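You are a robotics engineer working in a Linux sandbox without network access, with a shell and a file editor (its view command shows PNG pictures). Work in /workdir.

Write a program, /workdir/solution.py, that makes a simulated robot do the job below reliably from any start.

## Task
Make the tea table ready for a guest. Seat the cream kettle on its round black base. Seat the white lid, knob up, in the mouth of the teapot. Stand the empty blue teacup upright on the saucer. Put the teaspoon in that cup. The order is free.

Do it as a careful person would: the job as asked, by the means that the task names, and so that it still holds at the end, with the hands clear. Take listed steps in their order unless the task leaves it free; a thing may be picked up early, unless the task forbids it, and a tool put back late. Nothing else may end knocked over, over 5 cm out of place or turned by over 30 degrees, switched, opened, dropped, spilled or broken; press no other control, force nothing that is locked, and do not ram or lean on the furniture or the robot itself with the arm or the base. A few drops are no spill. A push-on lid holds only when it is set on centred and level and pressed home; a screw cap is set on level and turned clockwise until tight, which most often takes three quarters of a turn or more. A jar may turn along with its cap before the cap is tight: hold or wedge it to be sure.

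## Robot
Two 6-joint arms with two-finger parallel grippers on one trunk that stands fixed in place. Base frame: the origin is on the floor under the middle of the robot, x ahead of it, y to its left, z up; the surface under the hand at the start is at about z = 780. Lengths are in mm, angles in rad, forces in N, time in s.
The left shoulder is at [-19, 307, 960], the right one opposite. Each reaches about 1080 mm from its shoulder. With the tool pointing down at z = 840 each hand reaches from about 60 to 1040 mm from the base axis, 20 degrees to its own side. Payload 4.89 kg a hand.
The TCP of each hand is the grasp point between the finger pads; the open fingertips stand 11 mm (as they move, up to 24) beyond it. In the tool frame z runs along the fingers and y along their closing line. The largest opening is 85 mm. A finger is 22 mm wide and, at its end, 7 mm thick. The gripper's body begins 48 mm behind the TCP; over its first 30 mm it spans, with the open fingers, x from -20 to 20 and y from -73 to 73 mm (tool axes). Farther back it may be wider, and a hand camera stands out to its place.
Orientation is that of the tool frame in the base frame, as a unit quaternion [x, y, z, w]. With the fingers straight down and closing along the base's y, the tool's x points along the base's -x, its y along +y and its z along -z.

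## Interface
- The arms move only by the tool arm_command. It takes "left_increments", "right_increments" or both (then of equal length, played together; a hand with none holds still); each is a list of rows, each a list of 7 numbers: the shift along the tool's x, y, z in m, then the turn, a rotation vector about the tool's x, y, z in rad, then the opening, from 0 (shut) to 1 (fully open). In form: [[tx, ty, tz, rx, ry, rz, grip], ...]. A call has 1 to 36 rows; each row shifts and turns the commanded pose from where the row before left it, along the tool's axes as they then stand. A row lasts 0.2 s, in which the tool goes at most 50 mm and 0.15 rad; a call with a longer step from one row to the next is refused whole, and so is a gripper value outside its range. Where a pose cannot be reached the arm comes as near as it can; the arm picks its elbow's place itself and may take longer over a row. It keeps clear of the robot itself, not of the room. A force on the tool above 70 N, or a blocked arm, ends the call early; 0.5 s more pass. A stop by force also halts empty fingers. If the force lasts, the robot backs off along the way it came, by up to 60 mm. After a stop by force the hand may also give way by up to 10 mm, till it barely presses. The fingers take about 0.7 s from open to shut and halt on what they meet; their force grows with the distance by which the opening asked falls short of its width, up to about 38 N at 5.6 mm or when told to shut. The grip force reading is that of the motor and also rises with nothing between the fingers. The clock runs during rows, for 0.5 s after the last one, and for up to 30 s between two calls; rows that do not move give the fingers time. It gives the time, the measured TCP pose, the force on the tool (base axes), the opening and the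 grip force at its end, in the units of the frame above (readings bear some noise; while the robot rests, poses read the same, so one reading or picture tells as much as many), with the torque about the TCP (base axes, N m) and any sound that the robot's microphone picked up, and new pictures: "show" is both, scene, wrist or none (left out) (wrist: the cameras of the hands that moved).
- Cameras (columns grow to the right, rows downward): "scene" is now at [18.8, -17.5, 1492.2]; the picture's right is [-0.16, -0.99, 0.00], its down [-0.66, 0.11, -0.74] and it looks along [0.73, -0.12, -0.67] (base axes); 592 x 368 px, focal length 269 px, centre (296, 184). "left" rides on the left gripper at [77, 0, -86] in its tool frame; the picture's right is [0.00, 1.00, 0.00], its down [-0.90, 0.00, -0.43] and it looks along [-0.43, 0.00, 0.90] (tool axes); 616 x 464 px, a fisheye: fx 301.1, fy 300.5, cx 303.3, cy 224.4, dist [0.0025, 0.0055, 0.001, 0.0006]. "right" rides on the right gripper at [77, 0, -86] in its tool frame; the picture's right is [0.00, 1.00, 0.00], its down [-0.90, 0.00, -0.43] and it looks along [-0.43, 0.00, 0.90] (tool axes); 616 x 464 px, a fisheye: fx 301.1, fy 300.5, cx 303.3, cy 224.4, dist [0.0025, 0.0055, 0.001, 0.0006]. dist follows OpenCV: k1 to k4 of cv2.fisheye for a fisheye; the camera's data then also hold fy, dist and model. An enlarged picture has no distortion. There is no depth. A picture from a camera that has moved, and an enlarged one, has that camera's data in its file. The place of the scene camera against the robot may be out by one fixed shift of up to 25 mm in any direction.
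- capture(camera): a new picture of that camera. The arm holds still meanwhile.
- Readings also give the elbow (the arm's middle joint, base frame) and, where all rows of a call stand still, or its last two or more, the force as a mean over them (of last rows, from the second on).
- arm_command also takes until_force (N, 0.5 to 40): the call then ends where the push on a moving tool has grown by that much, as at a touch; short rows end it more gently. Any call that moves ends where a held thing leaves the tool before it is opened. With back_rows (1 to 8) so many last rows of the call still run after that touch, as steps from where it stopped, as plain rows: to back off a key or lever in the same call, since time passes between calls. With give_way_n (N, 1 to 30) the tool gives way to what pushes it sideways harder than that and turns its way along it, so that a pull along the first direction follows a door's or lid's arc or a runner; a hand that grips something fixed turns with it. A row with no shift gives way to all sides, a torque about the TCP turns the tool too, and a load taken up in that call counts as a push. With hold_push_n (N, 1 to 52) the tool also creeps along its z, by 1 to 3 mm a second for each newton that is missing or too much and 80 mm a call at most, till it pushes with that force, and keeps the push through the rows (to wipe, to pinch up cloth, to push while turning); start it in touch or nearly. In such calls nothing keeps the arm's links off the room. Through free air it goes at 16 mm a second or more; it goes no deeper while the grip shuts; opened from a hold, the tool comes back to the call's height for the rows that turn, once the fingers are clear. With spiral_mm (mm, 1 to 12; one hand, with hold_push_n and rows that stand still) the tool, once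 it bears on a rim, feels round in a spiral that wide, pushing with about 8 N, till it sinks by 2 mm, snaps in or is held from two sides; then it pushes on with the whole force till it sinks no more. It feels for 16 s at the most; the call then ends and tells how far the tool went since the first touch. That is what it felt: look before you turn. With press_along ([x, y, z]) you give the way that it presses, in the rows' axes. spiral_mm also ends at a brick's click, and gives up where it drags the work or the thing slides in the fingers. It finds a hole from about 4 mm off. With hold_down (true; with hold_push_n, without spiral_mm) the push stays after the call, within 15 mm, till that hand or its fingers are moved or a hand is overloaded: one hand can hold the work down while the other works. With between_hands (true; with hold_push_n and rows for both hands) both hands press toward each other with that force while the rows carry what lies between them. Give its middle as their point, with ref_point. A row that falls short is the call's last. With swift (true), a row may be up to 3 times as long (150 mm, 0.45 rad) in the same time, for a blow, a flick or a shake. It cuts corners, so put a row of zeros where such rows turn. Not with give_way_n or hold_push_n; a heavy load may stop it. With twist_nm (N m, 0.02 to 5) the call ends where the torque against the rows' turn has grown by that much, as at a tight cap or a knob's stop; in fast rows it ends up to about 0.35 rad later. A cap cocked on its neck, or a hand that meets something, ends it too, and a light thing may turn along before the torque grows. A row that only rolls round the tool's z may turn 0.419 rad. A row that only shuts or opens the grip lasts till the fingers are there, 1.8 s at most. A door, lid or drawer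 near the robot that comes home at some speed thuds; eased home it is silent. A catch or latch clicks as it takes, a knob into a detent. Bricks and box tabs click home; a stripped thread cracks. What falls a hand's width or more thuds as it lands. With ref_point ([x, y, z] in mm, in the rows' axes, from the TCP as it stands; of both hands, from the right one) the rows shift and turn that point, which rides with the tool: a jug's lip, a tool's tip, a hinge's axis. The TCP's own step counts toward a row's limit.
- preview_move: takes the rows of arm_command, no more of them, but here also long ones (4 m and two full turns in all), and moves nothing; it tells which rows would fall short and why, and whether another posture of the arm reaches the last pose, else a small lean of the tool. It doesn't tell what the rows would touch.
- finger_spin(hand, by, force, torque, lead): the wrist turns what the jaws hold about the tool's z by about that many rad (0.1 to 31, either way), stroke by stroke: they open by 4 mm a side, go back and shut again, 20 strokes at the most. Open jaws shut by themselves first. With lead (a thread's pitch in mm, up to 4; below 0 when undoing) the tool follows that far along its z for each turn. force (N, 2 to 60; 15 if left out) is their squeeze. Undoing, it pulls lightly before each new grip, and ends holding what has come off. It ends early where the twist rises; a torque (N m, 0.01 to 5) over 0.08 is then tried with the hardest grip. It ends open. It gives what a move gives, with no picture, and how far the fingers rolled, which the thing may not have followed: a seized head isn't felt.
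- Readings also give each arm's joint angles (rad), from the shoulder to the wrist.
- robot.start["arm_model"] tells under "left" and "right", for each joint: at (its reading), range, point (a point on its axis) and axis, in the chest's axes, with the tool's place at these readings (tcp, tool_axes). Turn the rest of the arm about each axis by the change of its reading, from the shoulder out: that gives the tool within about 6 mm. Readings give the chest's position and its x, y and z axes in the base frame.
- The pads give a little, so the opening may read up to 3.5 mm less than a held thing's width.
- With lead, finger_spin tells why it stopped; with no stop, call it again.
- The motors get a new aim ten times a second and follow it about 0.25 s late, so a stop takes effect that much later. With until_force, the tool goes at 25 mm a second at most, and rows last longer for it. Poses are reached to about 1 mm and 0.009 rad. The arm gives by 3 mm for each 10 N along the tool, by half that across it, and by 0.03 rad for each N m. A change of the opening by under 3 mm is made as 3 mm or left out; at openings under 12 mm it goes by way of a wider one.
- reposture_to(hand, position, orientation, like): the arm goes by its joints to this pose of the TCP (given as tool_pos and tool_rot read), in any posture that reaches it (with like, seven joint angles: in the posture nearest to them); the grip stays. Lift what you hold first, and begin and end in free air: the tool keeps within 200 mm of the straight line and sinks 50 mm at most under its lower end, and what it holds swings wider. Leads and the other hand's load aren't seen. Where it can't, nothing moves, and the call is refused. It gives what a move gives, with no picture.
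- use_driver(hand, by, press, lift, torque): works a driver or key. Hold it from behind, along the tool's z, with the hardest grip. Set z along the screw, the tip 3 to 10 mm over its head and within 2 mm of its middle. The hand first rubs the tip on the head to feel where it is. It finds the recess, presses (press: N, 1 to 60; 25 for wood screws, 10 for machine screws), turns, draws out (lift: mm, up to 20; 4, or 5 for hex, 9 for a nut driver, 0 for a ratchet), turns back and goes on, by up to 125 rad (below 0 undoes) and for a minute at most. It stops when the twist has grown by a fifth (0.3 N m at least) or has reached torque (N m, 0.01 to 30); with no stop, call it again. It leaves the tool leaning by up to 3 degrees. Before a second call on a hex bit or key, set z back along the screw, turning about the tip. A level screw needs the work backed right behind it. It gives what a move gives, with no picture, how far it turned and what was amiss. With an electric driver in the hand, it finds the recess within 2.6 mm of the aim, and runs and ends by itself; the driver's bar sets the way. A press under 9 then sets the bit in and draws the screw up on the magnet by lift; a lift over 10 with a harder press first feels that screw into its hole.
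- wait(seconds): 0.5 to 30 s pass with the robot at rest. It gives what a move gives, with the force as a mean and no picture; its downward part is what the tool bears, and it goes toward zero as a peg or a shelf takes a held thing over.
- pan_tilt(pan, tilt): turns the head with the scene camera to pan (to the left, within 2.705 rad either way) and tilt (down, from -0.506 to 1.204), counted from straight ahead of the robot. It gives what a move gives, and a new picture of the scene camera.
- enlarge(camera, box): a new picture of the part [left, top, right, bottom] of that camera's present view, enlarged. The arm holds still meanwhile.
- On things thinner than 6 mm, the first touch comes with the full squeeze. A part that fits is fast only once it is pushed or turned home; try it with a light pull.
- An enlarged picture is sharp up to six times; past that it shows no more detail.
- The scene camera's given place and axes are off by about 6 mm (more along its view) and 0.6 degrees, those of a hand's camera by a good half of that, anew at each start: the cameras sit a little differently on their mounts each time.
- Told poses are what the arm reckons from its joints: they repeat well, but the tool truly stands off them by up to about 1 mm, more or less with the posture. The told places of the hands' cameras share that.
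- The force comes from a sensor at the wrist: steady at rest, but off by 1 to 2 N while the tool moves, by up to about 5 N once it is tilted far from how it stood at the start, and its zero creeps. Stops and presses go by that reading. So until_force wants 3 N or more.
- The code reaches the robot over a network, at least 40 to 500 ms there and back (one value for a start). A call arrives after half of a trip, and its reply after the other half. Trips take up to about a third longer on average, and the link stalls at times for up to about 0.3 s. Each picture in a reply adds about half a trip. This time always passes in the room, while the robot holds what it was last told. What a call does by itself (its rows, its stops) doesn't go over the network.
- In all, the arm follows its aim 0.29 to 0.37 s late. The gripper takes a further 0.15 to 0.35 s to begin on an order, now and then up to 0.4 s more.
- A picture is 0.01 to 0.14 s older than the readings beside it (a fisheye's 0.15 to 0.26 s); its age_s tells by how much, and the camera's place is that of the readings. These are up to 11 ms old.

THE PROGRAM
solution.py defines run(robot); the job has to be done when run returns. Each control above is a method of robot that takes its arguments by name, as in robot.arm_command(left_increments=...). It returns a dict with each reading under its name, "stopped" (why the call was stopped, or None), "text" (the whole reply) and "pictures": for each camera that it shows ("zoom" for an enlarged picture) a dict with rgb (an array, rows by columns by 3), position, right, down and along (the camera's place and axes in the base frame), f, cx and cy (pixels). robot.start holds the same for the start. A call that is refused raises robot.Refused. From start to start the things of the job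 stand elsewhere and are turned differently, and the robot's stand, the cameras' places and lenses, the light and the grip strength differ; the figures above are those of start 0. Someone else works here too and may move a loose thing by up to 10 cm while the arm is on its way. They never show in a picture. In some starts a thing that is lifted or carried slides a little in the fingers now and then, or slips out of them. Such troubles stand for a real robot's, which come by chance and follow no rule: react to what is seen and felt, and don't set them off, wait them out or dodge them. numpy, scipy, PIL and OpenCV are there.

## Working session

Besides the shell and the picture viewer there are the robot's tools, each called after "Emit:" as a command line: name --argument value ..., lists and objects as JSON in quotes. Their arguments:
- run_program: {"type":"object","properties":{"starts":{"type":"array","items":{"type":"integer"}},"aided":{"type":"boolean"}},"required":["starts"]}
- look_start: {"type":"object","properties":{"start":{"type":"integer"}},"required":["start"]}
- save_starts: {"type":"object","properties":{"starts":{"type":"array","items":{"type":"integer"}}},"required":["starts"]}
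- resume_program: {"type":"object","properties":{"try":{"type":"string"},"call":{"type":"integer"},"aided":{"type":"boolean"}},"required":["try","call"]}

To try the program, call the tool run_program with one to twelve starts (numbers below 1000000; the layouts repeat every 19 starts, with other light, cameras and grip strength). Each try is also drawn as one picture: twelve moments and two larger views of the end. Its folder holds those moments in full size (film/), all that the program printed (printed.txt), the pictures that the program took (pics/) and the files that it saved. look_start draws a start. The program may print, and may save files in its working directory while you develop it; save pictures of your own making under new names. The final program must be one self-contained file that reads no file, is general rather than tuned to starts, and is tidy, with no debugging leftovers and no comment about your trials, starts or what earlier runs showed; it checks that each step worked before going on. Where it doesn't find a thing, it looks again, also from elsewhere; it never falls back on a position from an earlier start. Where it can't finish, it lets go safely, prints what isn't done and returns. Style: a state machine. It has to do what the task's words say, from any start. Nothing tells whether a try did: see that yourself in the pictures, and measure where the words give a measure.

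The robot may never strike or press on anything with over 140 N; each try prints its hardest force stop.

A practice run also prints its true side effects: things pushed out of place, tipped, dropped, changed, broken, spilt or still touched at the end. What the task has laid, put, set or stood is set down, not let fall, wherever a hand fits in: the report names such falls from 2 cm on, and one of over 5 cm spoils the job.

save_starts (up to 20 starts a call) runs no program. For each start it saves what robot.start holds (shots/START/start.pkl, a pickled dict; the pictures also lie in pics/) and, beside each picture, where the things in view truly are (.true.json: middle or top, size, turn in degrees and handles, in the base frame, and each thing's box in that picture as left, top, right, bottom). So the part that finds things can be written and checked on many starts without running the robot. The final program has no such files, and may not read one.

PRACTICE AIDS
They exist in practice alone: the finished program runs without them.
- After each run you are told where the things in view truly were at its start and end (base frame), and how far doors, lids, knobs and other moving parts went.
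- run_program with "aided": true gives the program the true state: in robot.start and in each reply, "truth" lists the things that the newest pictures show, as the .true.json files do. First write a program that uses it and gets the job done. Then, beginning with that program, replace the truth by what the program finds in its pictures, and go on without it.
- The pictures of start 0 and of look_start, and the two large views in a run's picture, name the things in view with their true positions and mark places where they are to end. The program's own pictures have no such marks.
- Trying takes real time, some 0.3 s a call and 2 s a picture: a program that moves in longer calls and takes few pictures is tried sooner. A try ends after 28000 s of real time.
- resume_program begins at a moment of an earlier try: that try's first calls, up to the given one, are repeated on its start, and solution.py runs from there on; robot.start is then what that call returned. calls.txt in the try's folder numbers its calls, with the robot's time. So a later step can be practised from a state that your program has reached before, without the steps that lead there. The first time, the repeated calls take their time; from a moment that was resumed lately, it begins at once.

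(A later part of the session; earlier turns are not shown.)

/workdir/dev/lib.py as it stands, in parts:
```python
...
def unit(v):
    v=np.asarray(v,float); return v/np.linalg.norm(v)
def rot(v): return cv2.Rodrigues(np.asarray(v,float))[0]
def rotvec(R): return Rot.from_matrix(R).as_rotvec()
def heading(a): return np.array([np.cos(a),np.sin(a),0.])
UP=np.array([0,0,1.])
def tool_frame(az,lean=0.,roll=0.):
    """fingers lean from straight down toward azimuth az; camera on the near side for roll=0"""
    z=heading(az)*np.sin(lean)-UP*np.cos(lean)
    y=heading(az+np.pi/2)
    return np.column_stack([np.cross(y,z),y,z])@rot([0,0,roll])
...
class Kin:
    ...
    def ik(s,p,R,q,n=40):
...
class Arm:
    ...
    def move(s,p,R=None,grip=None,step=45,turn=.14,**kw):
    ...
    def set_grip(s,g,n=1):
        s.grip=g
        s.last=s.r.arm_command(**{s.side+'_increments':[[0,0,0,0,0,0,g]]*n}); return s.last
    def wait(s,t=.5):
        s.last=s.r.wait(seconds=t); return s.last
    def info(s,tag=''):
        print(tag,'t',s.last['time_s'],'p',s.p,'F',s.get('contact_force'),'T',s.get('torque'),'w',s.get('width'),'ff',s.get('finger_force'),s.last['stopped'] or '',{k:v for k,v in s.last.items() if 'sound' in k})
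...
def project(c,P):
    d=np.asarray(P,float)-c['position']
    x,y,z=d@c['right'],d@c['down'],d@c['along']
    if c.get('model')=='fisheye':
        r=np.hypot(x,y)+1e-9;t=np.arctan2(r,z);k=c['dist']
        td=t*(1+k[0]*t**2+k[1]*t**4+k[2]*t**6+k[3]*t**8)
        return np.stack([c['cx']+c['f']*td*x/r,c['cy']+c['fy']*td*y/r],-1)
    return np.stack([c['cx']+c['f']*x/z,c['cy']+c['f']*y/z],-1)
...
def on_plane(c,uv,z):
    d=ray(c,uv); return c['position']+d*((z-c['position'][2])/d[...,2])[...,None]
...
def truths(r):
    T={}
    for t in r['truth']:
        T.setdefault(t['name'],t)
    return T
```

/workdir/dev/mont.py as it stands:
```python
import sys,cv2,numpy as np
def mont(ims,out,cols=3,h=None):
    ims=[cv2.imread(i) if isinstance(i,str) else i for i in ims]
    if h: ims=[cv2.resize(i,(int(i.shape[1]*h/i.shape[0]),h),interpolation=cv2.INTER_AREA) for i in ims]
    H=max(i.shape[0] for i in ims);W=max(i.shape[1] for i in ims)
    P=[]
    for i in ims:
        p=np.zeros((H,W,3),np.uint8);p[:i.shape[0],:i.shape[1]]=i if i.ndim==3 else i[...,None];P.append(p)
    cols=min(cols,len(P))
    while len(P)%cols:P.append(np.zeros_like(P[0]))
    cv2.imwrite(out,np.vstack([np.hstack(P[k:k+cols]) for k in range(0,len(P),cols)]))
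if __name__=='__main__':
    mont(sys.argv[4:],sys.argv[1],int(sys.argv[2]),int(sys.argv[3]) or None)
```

Emit:
run_program --starts '[1]' --aided true

```text
start 1: the program ran to its end; ended at 77 s after 59 calls; force stops 0; side effects: none; picture: runs/003_start1/film.png
truly, at the start (base frame, mm): kettle middle [935.0, -606.0, 938.0], turned -115.0 degrees; kettle base middle [1021.0, -284.0, 851.0], turned -164.0 degrees; teapot lid middle [802.0, -395.0, 860.0], turned 116.0 degrees; teapot middle [780.0, 26.0, 899.0], turned -60.0 degrees; floral teacup middle [663.0, -334.0, 868.0], turned -46.0 degrees; floral saucer middle [467.0, -166.0, 849.0], turned 104.0 degrees; teaspoon middle [723.0, -207.0, 847.0], turned 131.0 degrees; floral teacup middle [510.0, 73.0, 868.0], turned 45.0 degrees; milk jug middle [615.0, 150.0, 890.0], turned 45.0 degrees; Q key middle [419.0, -654.0, 841.0], slid to -0.0 (shut 0.0, open 6.0); A key middle [397.0, -644.0, 833.0], slid to -0.0 (shut 0.0, open 6.0); Z key middle [375.0, -633.0, 825.0], slid to -0.0 (shut 0.0, open 6.0); W key middle [404.0, -669.0, 841.0], slid to -0.0 (shut 0.0, open 6.0); S key middle [382.0, -658.0, 833.0], slid to -0.0 (shut 0.0, open 6.0); X key middle [360.0, -648.0, 825.0], slid to -0.0 (shut 0.0, open 6.0); E key middle [389.0, -684.0, 841.0], slid to -0.0 (shut 0.0, open 6.0)
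truly, at the end (base frame, mm): kettle middle [935.0, -606.0, 938.0], turned -115.0 degrees; kettle base middle [1021.0, -284.0, 851.0], turned -164.0 degrees; teapot lid middle [802.0, -395.0, 860.0], turned 116.0 degrees; teapot middle [780.0, 26.0, 899.0], turned -60.0 degrees; floral teacup middle [663.0, -334.0, 868.0], turned -46.0 degrees; floral saucer middle [467.0, -166.0, 849.0], turned 104.0 degrees; teaspoon middle [723.0, -207.0, 847.0], turned 131.0 degrees; kettle switch middle [837.0, -587.0, 862.0], turned to -0.0 degrees (shut 0.0, open 14.0); Q key middle [419.0, -654.0, 841.0], slid to -0.0 (shut 0.0, open 6.0); kettle lid middle [947.0, -581.0, 1039.0], turned to -0.0 degrees (shut 0.0, open 82.0); A key middle [397.0, -644.0, 833.0], slid to -0.0 (shut 0.0, open 6.0); W key middle [404.0, -669.0, 841.0], slid to -0.0 (shut 0.0, open 6.0); Z key middle [375.0, -633.0, 825.0], slid to -0.0 (shut 0.0, open 6.0); S key middle [382.0, -658.0, 833.0], slid to -0.0 (shut 0.0, open 6.0); E key middle [389.0, -684.0, 841.0], slid to -0.0 (shut 0.0, open 6.0); X key middle [360.0, -648.0, 825.0], slid to -0.0 (shut 0.0, open 6.0)
truly, parts that move: Q key slides from 0 (shut) to 6 (open) mm: -0 at the start, -0 to -0 on the way, -0 at the end; A key slides from 0 (shut) to 6 (open) mm: -0 at the start, -0 to -0 on the way, -0 at the end; Z key slides from 0 (shut) to 6 (open) mm: -0 at the start, -0 to -0 on the way, -0 at the end; W key slides from 0 (shut) to 6 (open) mm: -0 at the start, -0 to -0 on the way, -0 at the end; S key slides from 0 (shut) to 6 (open) mm: -0 at the start, -0 to -0 on the way, -0 at the end; X key slides from 0 (shut) to 6 (open) mm: -0 at the start, -0 to -0 on the way, -0 at the end; E key slides from 0 (shut) to 6 (open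) mm: -0 at the start, -0 to -0 on the way, -0 at the end; D key slides from 0 (shut) to 6 (open) mm: -0 at the start, -0 to -0 on the way, -0 at the end
table [ 695.12 -256.41 1161.25] [ 0.05  0.37  1.08  1.45  1.57 -0.21] 0.0
table [ 711.85 -225.63 1161.25] [0.09 0.43 0.99 1.42 1.57 1.34] 0.0
table [ 649.61 -261.78 1154.28] [0.01 0.08 1.56 1.93 1.5  2.67] 0.0
table [ 721.16 -253.46 1044.89] [0.05 0.44 1.28 1.72 1.57 1.3 ] 0.0
table [ 720.43 -246.38 1044.89] [ 0.06  0.44  1.28  1.72  1.57 -1.39] 0.1
table [ 608.23 -278.79 1043.57] [-0.05 -0.02  2.06  2.51  1.43 -0.27] 0.0
floral saucer [ 506.16 -141.56 1009.13] [ 0.32  0.2   1.66  1.66  1.62 -0.23] 0.0
floral saucer [ 349.53 -239.31 1028.98] [-0.08 -0.78  2.51  2.14  1.28 -0.58] 0.0
floral teacup [ 708.7  -327.48 1028.13] [-0.05  0.5   1.2   1.5   1.61 -0.19] 0.0
floral teacup [ 525.92 -353.55 1047.98] [-0.25 -0.29  2.26  2.44  1.39 -0.34] 0.0
teaspoon [ 766.95 -192.88 1007.13] [ 0.14  0.75  0.84  1.39  1.6  -0.17] 0.1
teaspoon [ 591.17 -249.35 1026.98] [ 0.   -0.02  2.1   2.56  1.42 -0.27] 0.0
teapot lid [ 848.13 -393.45 1020.13] [-0.13  0.93  0.48  1.21  1.6  -0.16] 0.0
teapot lid [ 663.61 -399.66 1039.98] [-0.24  0.07  1.97  2.53  1.44 -0.25] 0.1
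teapot [ 766.47   17.62 1181.47] [ 0.67 -0.09  2.63 -1.15  2.31 -0.09] 981.7
teapot [ 633.25  -64.9  1123.14] [ 0.3   0.15  1.72  2.45  1.43 -0.21] 0.0
base [ 977.4  -290.17 1130.47] [-0.03  0.13  2.52 -1.15  1.54 -0.09] 951.7
base [ 810.54 -313.78 1057.14] [-0.08  0.39  1.58  2.56  1.45 -0.18] 0.1
kettle [ 909.87 -600.66 1259.25] [-0.57  0.22  2.86 -1.15  1.81  1.8 ] 1077.5
kettle [ 742.03 -544.3  1188.63] [-0.39  0.16  1.53  2.29  1.52 -0.07] 0.0
kettle [ 644.59 -513.15  987.29] [-0.43  0.27  2.33  3.6   1.47 -0.06] 0.0
```

```bash
cd /workdir; python3 - <<'E'
import sys; sys.path.insert(0,'dev')
from lib import *; from mont import mont
log,T=pickle.load(open('runs/003_start1/log.pkl','rb'))
print([(i,z['name'],z['rgb'].shape[:2],round(z['f'])) for i,z in enumerate(log)])
mont([z['rgb'][...,::-1] for z in log[9:17]],'/tmp/a.png',4,480)
mont([z['rgb'][...,::-1] for z in log[17:]]+[log[0]['rgb'][...,::-1]],'/tmp/b.png',3)
E
```

```text
[(0, 'table', (616, 616), 426), (1, 'full', (464, 616), 301), (2, 'table', (616, 616), 426), (3, 'full', (464, 616), 301), (4, 'table', (616, 616), 426), (5, 'full', (464, 616), 301), (6, 'table', (616, 616), 260), (7, 'table', (616, 616), 260), (8, 'table', (616, 616), 302), (9, 'floral saucer', (616, 616), 762), (10, 'floral saucer', (616, 616), 1042), (11, 'floral teacup', (616, 616), 1026), (12, 'floral teacup', (616, 616), 1387), (13, 'teaspoon', (616, 616), 766), (14, 'teaspoon', (616, 616), 1050), (15, 'teapot lid', (616, 616), 1218), (16, 'teapot lid', (616, 616), 1622), (17, 'teapot', (616, 616), 648), (18, 'base', (616, 616), 1044), (19, 'kettle', (616, 616), 732), (20, 'kettle', (616, 616), 778), (21, 'full', (464, 616), 301)]
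```

View /tmp/a.png

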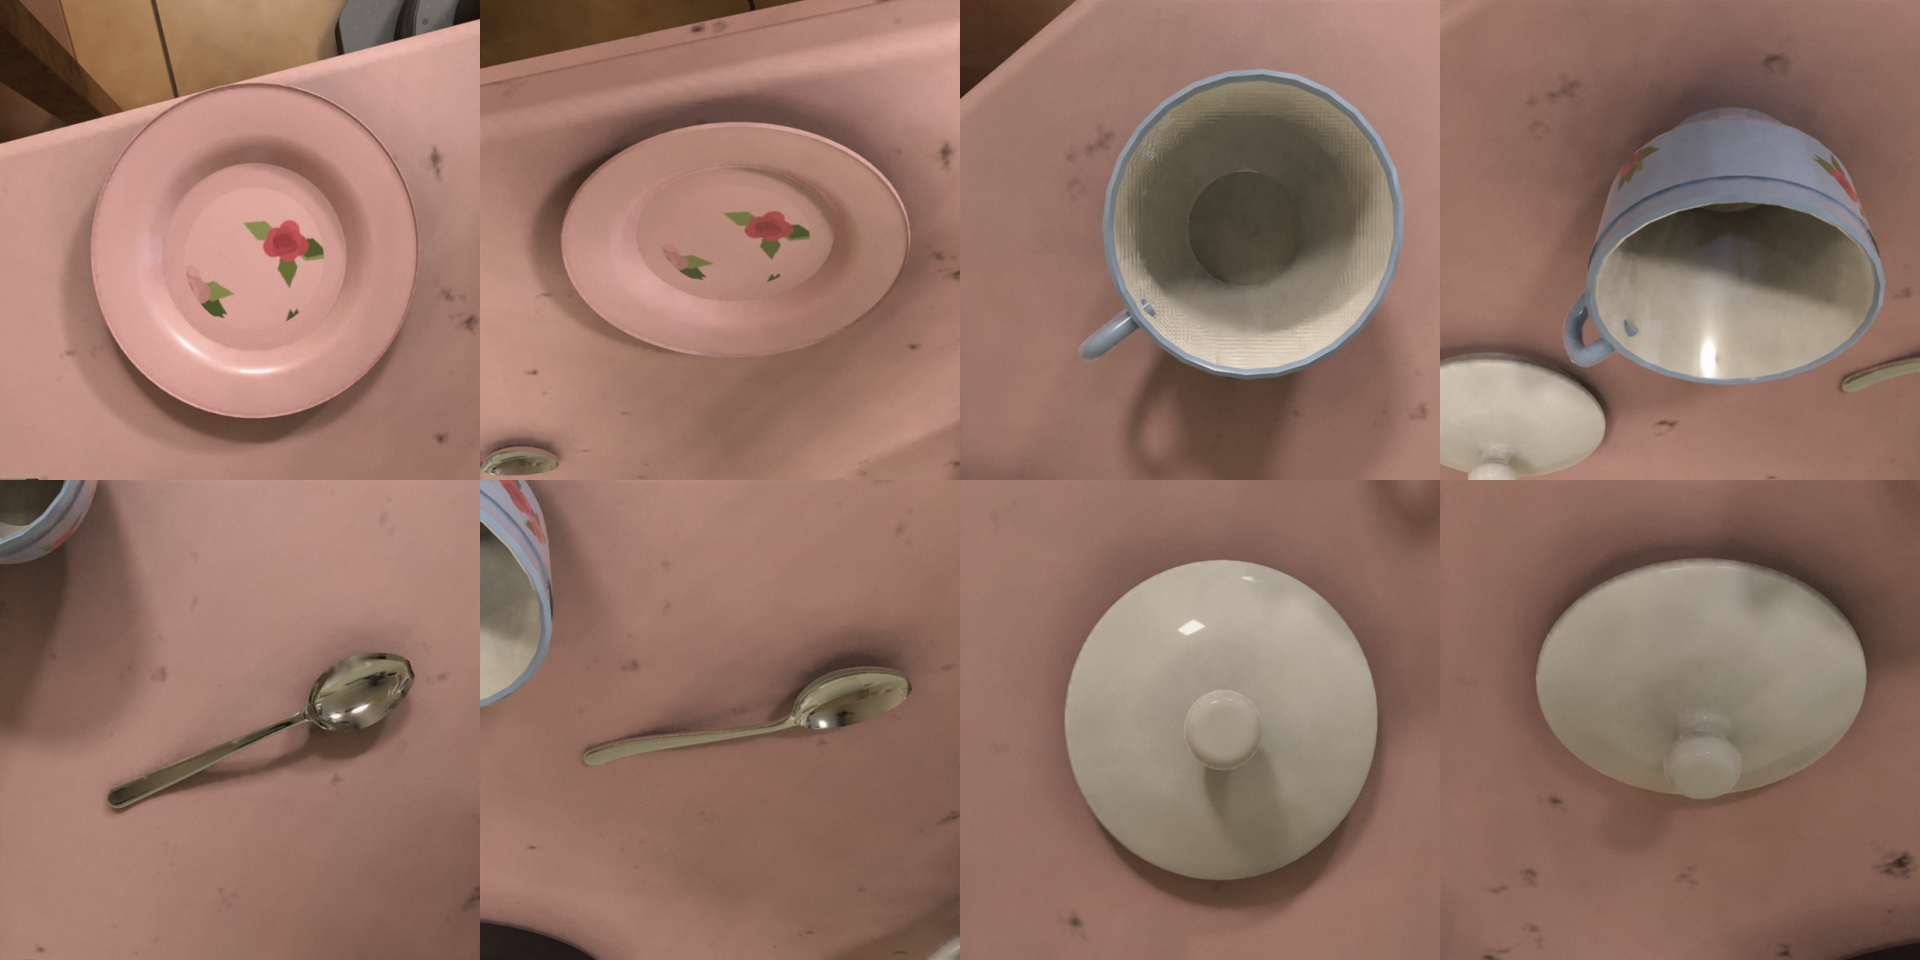

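View /tmp/b.png

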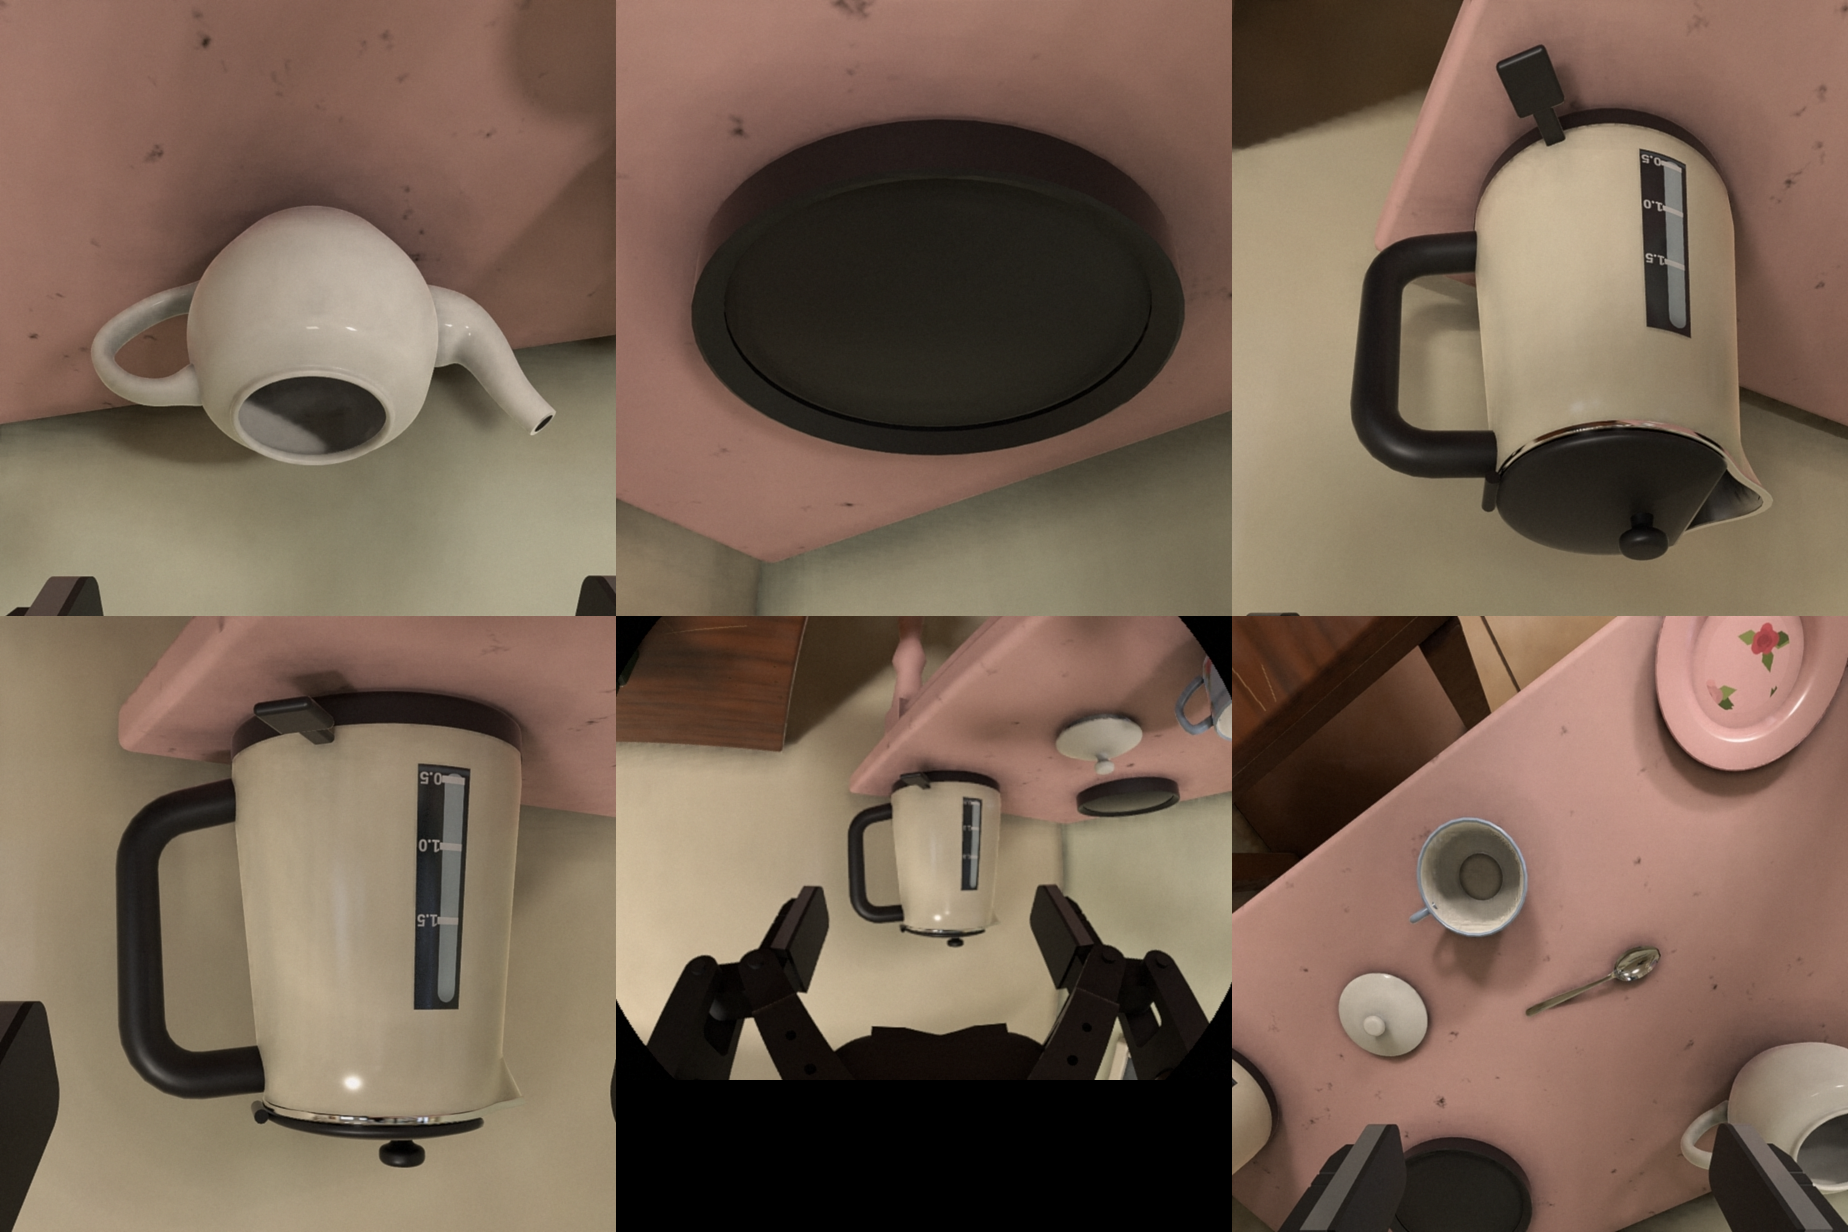

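```bash
cd /workdir; cat > dev/calib.py <<'E'
import sys; sys.path.insert(0,'/workdir/dev')
from lib import *
from scipy.optimize import least_squares
np.set_printoptions(precision=2,suppress=True,linewidth=150)
def corrected(c,x):
    B=np.column_stack([c['right'],c['down'],c['along']])
    B2=B@rot(x[3:6])
    d=dict(c);d['position']=c['position']+B@x[:3];d['right'],d['down'],d['along']=B2.T
    return d
def ortho(c,centre,half,z,res):
    g=np.arange(-half,half,res)+res/2
    X,Y=np.meshgrid(centre[0]+g,centre[1]+g,indexing='ij')
    P=np.stack([X,Y,np.full_like(X,z)],-1)
    uv=project(c,P).astype(np.float32)-.5
    return cv2.remap(c['rgb'],uv[...,0],uv[...,1],cv2.INTER_LINEAR),P
def feats(c,centre,half,res):
    im,P=ortho(c,centre,half,840,res)
    f=cv2.GaussianBlur(im.astype(np.float32),(0,0),1)+1
    pink=((f[...,0]/f[...,1]>1.18)&(f[...,0]/f[...,1]<1.65)&(f[...,1]/f[...,2]<1.3)&(f[...,0]>60)).astype(np.uint8)
    pink=cv2.erode(cv2.morphologyEx(pink,cv2.MORPH_CLOSE,np.ones((7,7))),np.ones((31,31)))
    g=np.log(f.sum(-1));g=g-cv2.GaussianBlur(g,(0,0),5)
    return g,pink,P
def matches(views,centre,half=260,res=.8):
    F=[feats(c,centre,half,res) for c in views];M=[]
    for i in range(len(views)):
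        g,m,P=F[i]
        pts=cv2.goodFeaturesToTrack(g,60,.02,15,mask=m,blockSize=7)
        if pts is None: continue
        for j in range(i+1,len(views)):
            for x,y in pts.reshape(-1,2).astype(int):
                h,s=11,20
                if min(x,y)<h+s or max(x,y)>=len(g)-h-s or not F[j][1][y,x]: continue
                r=cv2.matchTemplate(F[j][0][y-h-s:y+h+s+1,x-h-s:x+h+s+1],g[y-h:y+h+1,x-h:x+h+1],cv2.TM_CCOEFF_NORMED)
                b,a=np.unravel_index(r.argmax(),r.shape)
                if r.max()<.8 or not(0<a<2*s and 0<b<2*s):continue
                da=.5*(r[b,a-1]-r[b,a+1])/(r[b,a-1]-2*r[b,a]+r[b,a+1]);db=.5*(r[b-1,a]-r[b+1,a])/(r[b-1,a]-2*r[b,a]+r[b+1,a])
                Q=P[y,x]+res*np.array([b+db-s,a+da-s,0])
                M.append((i,j,project(views[i],P[y,x]),project(views[j],Q)))
    return M
def solve(views,M,zfree=True):
    I=np.array([m[0] for m in M]);J=np.array([m[1] for m in M]);U=np.array([m[2] for m in M]);V=np.array([m[3] for m in M])
    def res(x):
        A=np.zeros((len(M),3));B=A.copy()
        for k,c in enumerate(views):
            c=corrected(c,np.r_[x[:3],x[3:6]/1000])
            A[I==k]=on_plane(c,U[I==k],840+x[6]);B[J==k]=on_plane(c,V[J==k],840+x[6])
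        return np.r_[(A-B)[:,:2].ravel(),x[:3]/4*.5,x[3:6]/6*.5,x[6]*(.01 if zfree else 10)]
    r=least_squares(res,np.zeros(7),loss='cauchy',f_scale=.7)
    e=res(r.x)[:-7]
    print(len(M),'x',r.x,'med before',np.median(np.abs(res(np.zeros(7))[:-7])).round(2),'after',np.median(np.abs(e)).round(2))
    return np.r_[r.x[:3],r.x[3:6]/1000]
if __name__=='__main__':
    log,T=pickle.load(open('/workdir/runs/003_start1/log.pkl','rb'))
    V=[z for z in log if z['name']=='table']
    M=matches(V,[720,-250]);solve(V,M);solve(V,M,False)
    for sub in [[0,1,2],[0,1,3],[0,1,5],[0,3,4,5]]:
        W=[V[k] for k in sub];M=matches(W,[720,-250]);solve(W,M);solve(W,M,False)
    V=[z for z in log if z['name']!='full']
    M=matches(V,[750,-250],420);solve(V,M);x=solve(V,M,False)
    pickle.dump(x,open('/workdir/runs/003_start1/x.pkl','wb'))
    for z in log[:3]+log[8:12]:
        p,R=z['tool'];print(R.T@(z['position']-p),R.T@z['along']*1000,R.T@z['right']*1000)
E
python3 dev/calib.py
```

```text
486 x [-4.26  2.57  2.96 -0.18 -0.39  1.42  0.35] med before 5.39 after 0.18
486 x [-4.26  2.54  2.99 -0.2  -0.4   1.46  0.31] med before 5.39 after 0.18
120 x [-4.19 -1.61 20.68 -1.27  1.41 -5.22 -0.  ] med before 5.97 after 0.14
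120 x [-4.19 -1.6  20.64 -1.27  1.41 -5.21 -0.  ] med before 5.97 after 0.14
117 x [-4.91  3.69  1.06 -0.01  2.64 -5.35  2.88] med before 1.35 after 0.17
117 x [-4.91  2.5   3.67  0.07  2.54 -5.12  0.  ] med before 1.35 after 0.16
103 x [-4.24  2.99  1.7   0.   -0.59  1.9   0.63] med before 2.2 after 0.16
103 x [-4.18  2.77  1.87 -0.27 -0.7   1.95  0.48] med before 2.2 after 0.17
171 x [-4.2   2.72  3.04 -0.04 -0.67  1.48  0.51] med before 4.12 after 0.15
171 x [-4.2   2.68  3.11 -0.06 -0.67  1.55  0.44] med before 4.12 after 0.15
813 x [-4.14  2.28  3.12 -0.55 -0.92  2.2  -0.1 ] med before 3.92 after 0.25
813 x [-4.13  2.31  3.09 -0.53 -0.93  2.2  -0.05] med before 3.92 after 0.25
[ 77.59  -0.82 -85.19] [-429.6   -0.8  903. ] [ -0.22 999.93   0.79]
[ 77.59  -0.82 -85.19] [-429.7    -0.83  903.  ] [ -0.22 999.93   0.79]
[ 77.44  -0.83 -85.12] [-429.97   -0.76  902.82] [  0.71 999.92   1.18]
[ 77.31  -0.96 -85.24] [-429.75    0.81  903.02] [   0.68 1000.02   -0.59]
[ 77.39  -0.6  -85.27] [-428.35   -1.37  903.62] [ -0.63 999.96   1.11]
[ 77.61  -0.33 -85.48] [-428.92    0.16  903.3 ] [  0.11 999.99  -0.12]
[ 77.35  -0.66 -85.34] [-430.39   -0.98  902.58] [  1.14 999.94   1.57]
```

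```bash
cd /workdir; cat > dev/meas.py <<'E'
import sys; sys.path.insert(0,'/workdir/dev')
from calib import *
from mont import mont
def plane_view(c,o,ex,ey,xr,yr,res,grid=20):
    X,Y=np.meshgrid(np.arange(*xr,res)+res/2,np.arange(yr[1],yr[0],-res)-res/2)
    uv=project(c,np.array(o,float)+X[...,None]*ex+Y[...,None]*ey).astype(np.float32)-.5
    im=cv2.remap(c['rgb'],uv[...,0],uv[...,1],cv2.INTER_CUBIC)[...,::-1].copy()
    im=(255*(im/255.)**.7).astype(np.uint8)
    ov=im.copy()
    for x in range(-400,400,grid):
        u=int((x-xr[0])/res);cv2.line(ov,(u,0),(u,im.shape[0]),(0,255,0),1);cv2.putText(im,str(x),(u,10),0,.35,(255,0,0));cv2.putText(ov,str(x),(u,10),0,.35,(255,0,0))
        v=int((yr[1]-x)/res);cv2.line(ov,(0,v),(im.shape[1],v),(0,255,0),1);cv2.putText(im,str(x),(0,v),0,.35,(255,0,0));cv2.putText(ov,str(x),(0,v),0,.35,(255,0,0))
    return cv2.addWeighted(im,.65,ov,.35,0)
def sample(img,uv):
    uv=uv.astype(np.float32)-.5
    return cv2.remap(img,uv[...,0],uv[...,1],cv2.INTER_LINEAR,borderMode=cv2.BORDER_REPLICATE)
def circle(x,a=np.linspace(0,2*np.pi,120,endpoint=False)):
    return np.stack([x[0]+x[3]*np.cos(a),x[1]+x[3]*np.sin(a),x[2]+0*a],-1)
def fit(views,x,free,spans=(8,4,2),sel=None,pol=0):
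    x=np.array(x,float);free=list(free)
    for s in spans:
        obs=[]
        for c in views:
            img=cv2.GaussianBlur(np.log(c['rgb'].astype(np.float32)+8),(0,0),1)
            uv=project(c,circle(x));t=np.roll(uv,-1,0)-np.roll(uv,1,0);n=np.stack([t[:,1],-t[:,0]],-1);n/=np.linalg.norm(n,axis=1)[:,None]
            n*=np.sign(((uv-uv.mean(0))*n).sum())
            d=np.arange(-s,s+.1,.25)
            pr=sample(img,uv[:,None]+d[None,:,None]*n[:,None])
            G=np.gradient(pr,axis=1)
            g=np.linalg.norm(G,axis=-1) if not pol else pol*G.sum(-1)
            k=g.argmax(1);ok=(k>0)&(k<len(d)-1)
            if sel is not None:
                rad=circle(x)[:,:2]-x[:2]; toc=unit(c['position'][:2]-x[:2]); ok&=sel((rad@toc)/x[3])
            obs.append((uv+d[k][:,None]*n,n,ok))
        def res(y):
            z=x.copy();z[free]=y
            return np.concatenate([((project(c,circle(z))-e)*n).sum(1)[ok] for c,(e,n,ok) in zip(views,obs)])
        r=least_squares(res,x[free],loss='cauchy',f_scale=.7);x[free]=r.x
    return x,np.median(np.abs(r.fun)).round(2),len(r.fun)
if __name__=='__main__':
    log,T=pickle.load(open('/workdir/runs/003_start1/log.pkl','rb'));x=pickle.load(open('/workdir/runs/003_start1/x.pkl','rb'))
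    L=[corrected(c,x) for c in log]
    print('saucer',fit([L[9],L[10]],[467,-166,858,68],range(4)))
    print('well',fit([L[9],L[10]],[467,-166,848,39],range(4)))
    cc=np.array([663,-334])-14*heading(np.radians(-46))[:2];print(cc)
    print('cup out',fit([L[11],L[12]],[*cc,896,40],range(4),sel=lambda c:c<.3))
    print('cup in',fit([L[11],L[12]],[*cc,896,37],range(4),spans=(5,3,2),pol=-1,sel=lambda c:c<.3))
    print('lid',fit([L[15],L[16]],[802,-395,852,43],range(4)))
    print('base',fit([L[18]],[1021,-284,863,89.5],[0,1,3],sel=lambda c:c<.2))
    print('base',fit([L[18]],[1021,-284,840,89.5],[0,1,3],sel=lambda c:c>.3))
    print('base in',fit([L[18]],[1021,-284,863,78],[0,1,3],sel=lambda c:c<.2,pol=1))
    h=heading(np.radians(-115));o=np.array([935,-606,840])
    ims=[plane_view(L[20],o,h,UP,(-130,130),(-10,240),.4),plane_view(L[19],o,h,UP,(-130,130),(-10,240),.4)]
    h=heading(np.radians(131));o=np.array([723,-207,840])
    ims.append(np.vstack([plane_view(L[13],o+[0,0,8],h,np.cross(UP,h),(-80,80),(-25,25),.25,10),plane_view(L[14],o,h,UP,(-80,80),(-15,35),.25,10)]))
    h=heading(np.radians(-60));o=np.array([780,26,840])
    ims.append(plane_view(L[17],o+[0,0,119],h,np.cross(UP,h),(-60,80),(-70,70),.25,10))
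    ims.append(plane_view(L[18],[1021,-284,863],heading(-1.57),heading(0),(-100,100),(-110,100),.33,10))
    ims.append(plane_view(L[16],[802,-395,840],heading(-1.57),UP,(-50,50),(-30,70),.2,10))
    mont(ims,'/tmp/a.png',3)
E
python3 dev/meas.py
```

```text
saucer (array([ 466.69, -165.52,  855.71,   67.53]), np.float64(0.24), 212)
well (array([ 466.48, -165.5 ,  844.91,   39.58]), np.float64(0.27), 224)
[ 653.27 -323.93]
cup out (array([ 654.35, -323.83,  895.1 ,   40.32]), np.float64(0.7), 114)
cup in (array([ 653.94, -324.56,  895.66,   37.71]), np.float64(0.55), 103)
lid (array([ 801.75, -394.88,  849.04,   42.96]), np.float64(0.22), 209)
base (array([1018.66, -284.81,  863.  ,   89.75]), np.float64(0.25), 67)
base (array([1023.06, -284.16,  840.  ,   90.77]), np.float64(0.3), 47)
base in (array([1023.28, -283.56,  863.  ,   76.65]), np.float64(0.8), 49)
```

View /tmp/a.png

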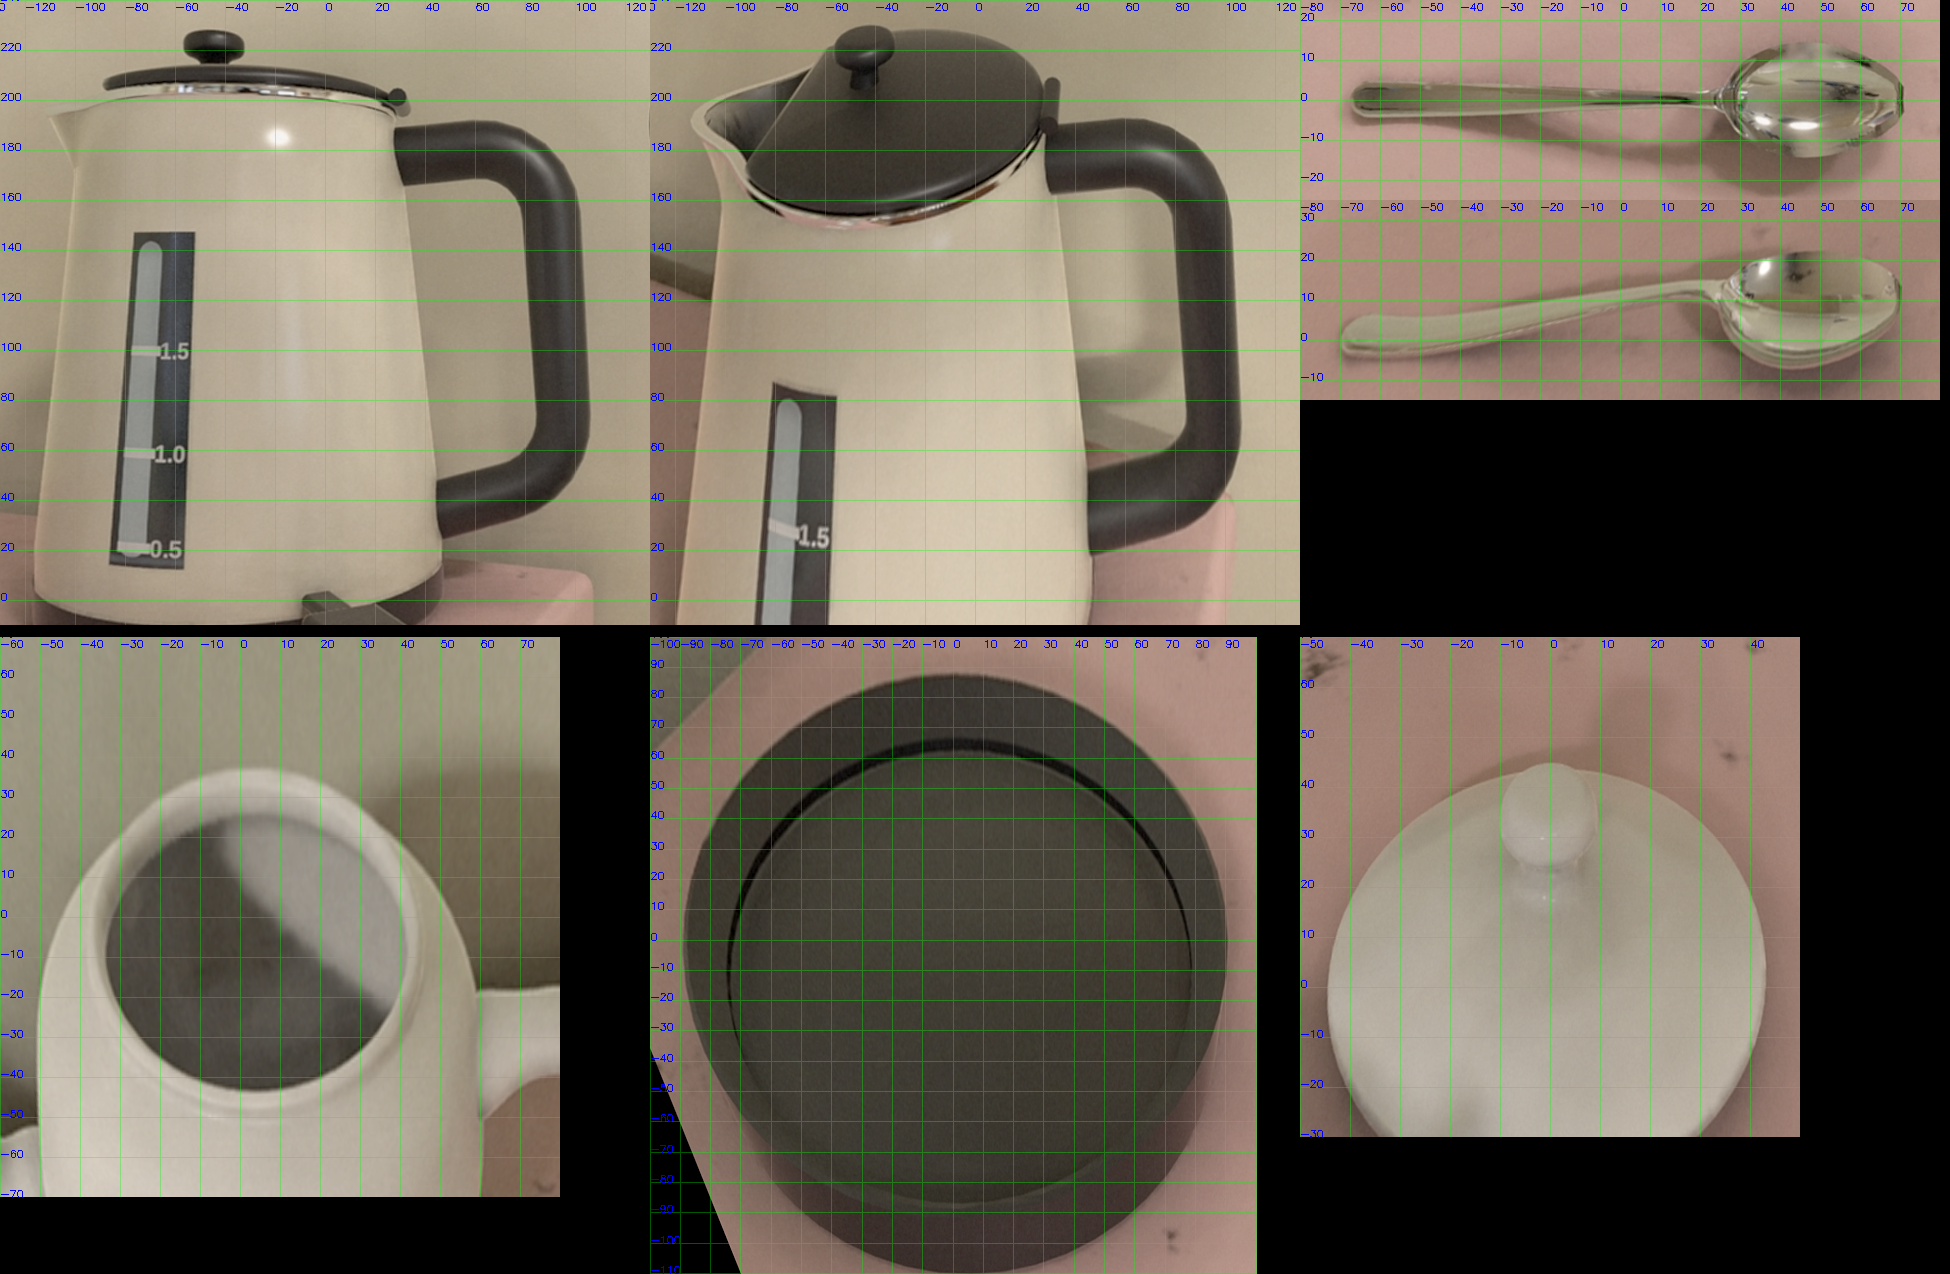

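```bash
cd /workdir; cat > solution.py <<'E'
import sys; sys.path.insert(0,'/workdir/dev')
from lib import *
np.set_printoptions(precision=2,suppress=True,linewidth=150)
def run(robot):
    L=Arm(robot,'left');A=Arm(robot,'right')
    L.move([300,350,1250],tool_frame(0))
    A.last=L.last
    def kettle():
        cam=robot.start['pictures']['scene']
        u,v=project(cam,[np.array([930,-520,960.])])[0]
        r=robot.enlarge(camera='scene',box=[int(u-70),int(v-50),int(u+70),int(v+45)])
        k=truths(r)['kettle'];print('   kettle',k['centre'],k['yaw'],k['tilt'],k['foot_top_z'])
        h=heading(np.radians(k['yaw']))
        return np.array([*k['centre'][:2],840.])-34*h,h
    def test(name,rz,lean,swing=0,roll=0):
        o,h=kettle()
        p=o+rz[0]*h+rz[1]*UP
        az=np.arctan2(-h[1],-h[0])
        R=tool_frame(az,np.radians(lean),np.pi)
        R=rot(UP*np.radians(swing))@rot(h*np.radians(roll))@R
        q,e=A.kin.ik(p,R,A.q,100);print(name,q,e)
        if e>1: return
        A.move(p-100*R[:,2],R,.6)
        A.move(p,R,step=20);A.wait();A.info('at')
        A.set_grip(0,2);A.wait();A.info('shut')
        kettle()
        A.move(A.p+30*UP,step=5);A.wait(1);A.info('lift')
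        print('   sag',rotvec(A.R@R.T))
        kettle()
        A.wait(3);kettle()
        A.move(p,R,step=5);A.wait();A.info('down')
        A.set_grip(.6,3)
        A.move(p-100*R[:,2],R,.6,step=20)
    A.move([650,-480,1200],tool_frame(0,.5,1.6))
    A.move([700,-480,1200],tool_frame(0,.6,3.1))
    test('corner45',(112,168),45)
    test('corner45 deep',(105,160),45)
    test('vert 60',(122,135),60)
    test('top20',(92,177),20)
    test('top0',(88,178),0)
E
```

```text
(no output)
```

Emit:
run_program --starts '[11]' --aided true

```text
start 11: the program ran to its end; ended at 9 s after 8 calls; force stops 0; side effects: none; picture: runs/004_start11/film.png
truly, at the start (base frame, mm): kettle middle [983.0, -530.0, 938.0], turned 168.0 degrees; kettle base middle [1138.0, -337.0, 851.0], turned 51.0 degrees; teapot lid middle [901.0, -277.0, 860.0], turned 13.0 degrees; teapot middle [930.0, -61.0, 899.0], turned -45.0 degrees; floral teacup middle [752.0, -329.0, 868.0], turned 8.0 degrees; floral saucer middle [489.0, -47.0, 849.0], turned 67.0 degrees; teaspoon middle [820.0, -139.0, 847.0], turned 167.0 degrees; Q key middle [419.0, -654.0, 841.0], slid to -0.0 (shut 0.0, open 6.0); A key middle [397.0, -644.0, 833.0], slid to -0.0 (shut 0.0, open 6.0); Z key middle [375.0, -633.0, 825.0], slid to -0.0 (shut 0.0, open 6.0); W key middle [404.0, -669.0, 841.0], slid to -0.0 (shut 0.0, open 6.0); S key middle [382.0, -658.0, 833.0], slid to -0.0 (shut 0.0, open 6.0); X key middle [360.0, -648.0, 825.0], slid to -0.0 (shut 0.0, open 6.0); E key middle [389.0, -684.0, 841.0], slid to -0.0 (shut 0.0, open 6.0); D key middle [368.0, -673.0, 833.0], slid to -0.0 (shut 0.0, open 6.0); C key middle [346.0, -663.0, 825.0], slid to -0.0 (shut 0.0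, open 6.0)
truly, at the end (base frame, mm): kettle middle [983.0, -530.0, 938.0], turned 168.0 degrees; kettle base middle [1138.0, -337.0, 851.0], turned 51.0 degrees; teapot lid middle [901.0, -277.0, 860.0], turned 13.0 degrees; teapot middle [930.0, -61.0, 899.0], turned -45.0 degrees; floral teacup middle [752.0, -329.0, 868.0], turned 8.0 degrees; floral saucer middle [489.0, -47.0, 849.0], turned 67.0 degrees; teaspoon middle [820.0, -139.0, 847.0], turned 167.0 degrees; kettle lid middle [1010.0, -536.0, 1039.0], turned to -0.0 degrees (shut 0.0, open 82.0); kettle switch middle [979.0, -430.0, 862.0], turned to -0.0 degrees (shut 0.0, open 14.0)
truly, parts that move: Q key slides from 0 (shut) to 6 (open) mm: -0 at the start, -0 to -0 on the way, -0 at the end; A key slides from 0 (shut) to 6 (open) mm: -0 at the start, -0 to -0 on the way, -0 at the end; Z key slides from 0 (shut) to 6 (open) mm: -0 at the start, -0 to -0 on the way, -0 at the end; W key slides from 0 (shut) to 6 (open) mm: -0 at the start, -0 to -0 on the way, -0 at the end; S key slides from 0 (shut) to 6 (open) mm: -0 at the start, -0 to -0 on the way, -0 at the end; X key slides from 0 (shut) to 6 (open) mm: -0 at the start, -0 to -0 on the way, -0 at the end; E key slides from 0 (shut) to 6 (open) mm: -0 at the start, -0 to -0 on the way, -0 at the end; D key slides from 0 (shut) to 6 (open) mm: -0 at the start, -0 to -0 on the way, -0 at the end
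   kettle [983.0, -530.0, 938.0] 168.0 0 [840.0, 1036.0]
corner45 [-0.28  0.64  1.44  2.86  1.52  3.05] 10.447120681435287
   kettle [983.0, -530.0, 938.0] 168.0 0 [840.0, 1036.0]
corner45 deep [-0.28  0.67  1.42  2.87  1.52  3.05] 10.610191110651824
   kettle [983.0, -530.0, 938.0] 168.0 0 [840.0, 1036.0]
vert 60 [-0.29  0.73  1.59  3.37  1.5   3.05] 14.17473469083698
   kettle [983.0, -530.0, 938.0] 168.0 0 [840.0, 1036.0]
top20 [-0.27  0.77  0.94  2.06  1.55  3.05] 8.200796882980612
   kettle [983.0, -530.0, 938.0] 168.0 0 [840.0, 1036.0]
top0 [-0.27  1.06  0.24  1.3   1.57  3.05] 182.12576114289055
```

```bash
cd /workdir; python3 - <<'E'
s=open('solution.py').read()
s=s.replace("np.radians(lean),np.pi)","np.radians(lean),0)")
s=s.replace("""    A.move([650,-480,1200],tool_frame(0,.5,1.6))
    A.move([700,-480,1200],tool_frame(0,.6,3.1))
""","""    A.move([700,-480,1150],tool_frame(0,.6,0))
""")
s=s.replace("""        A.wait(3);kettle()
""","""        A.wait(3);kettle();robot.capture(camera='right')
""")
open('solution.py','w').write(s)
E
```

```text
(no output)
```

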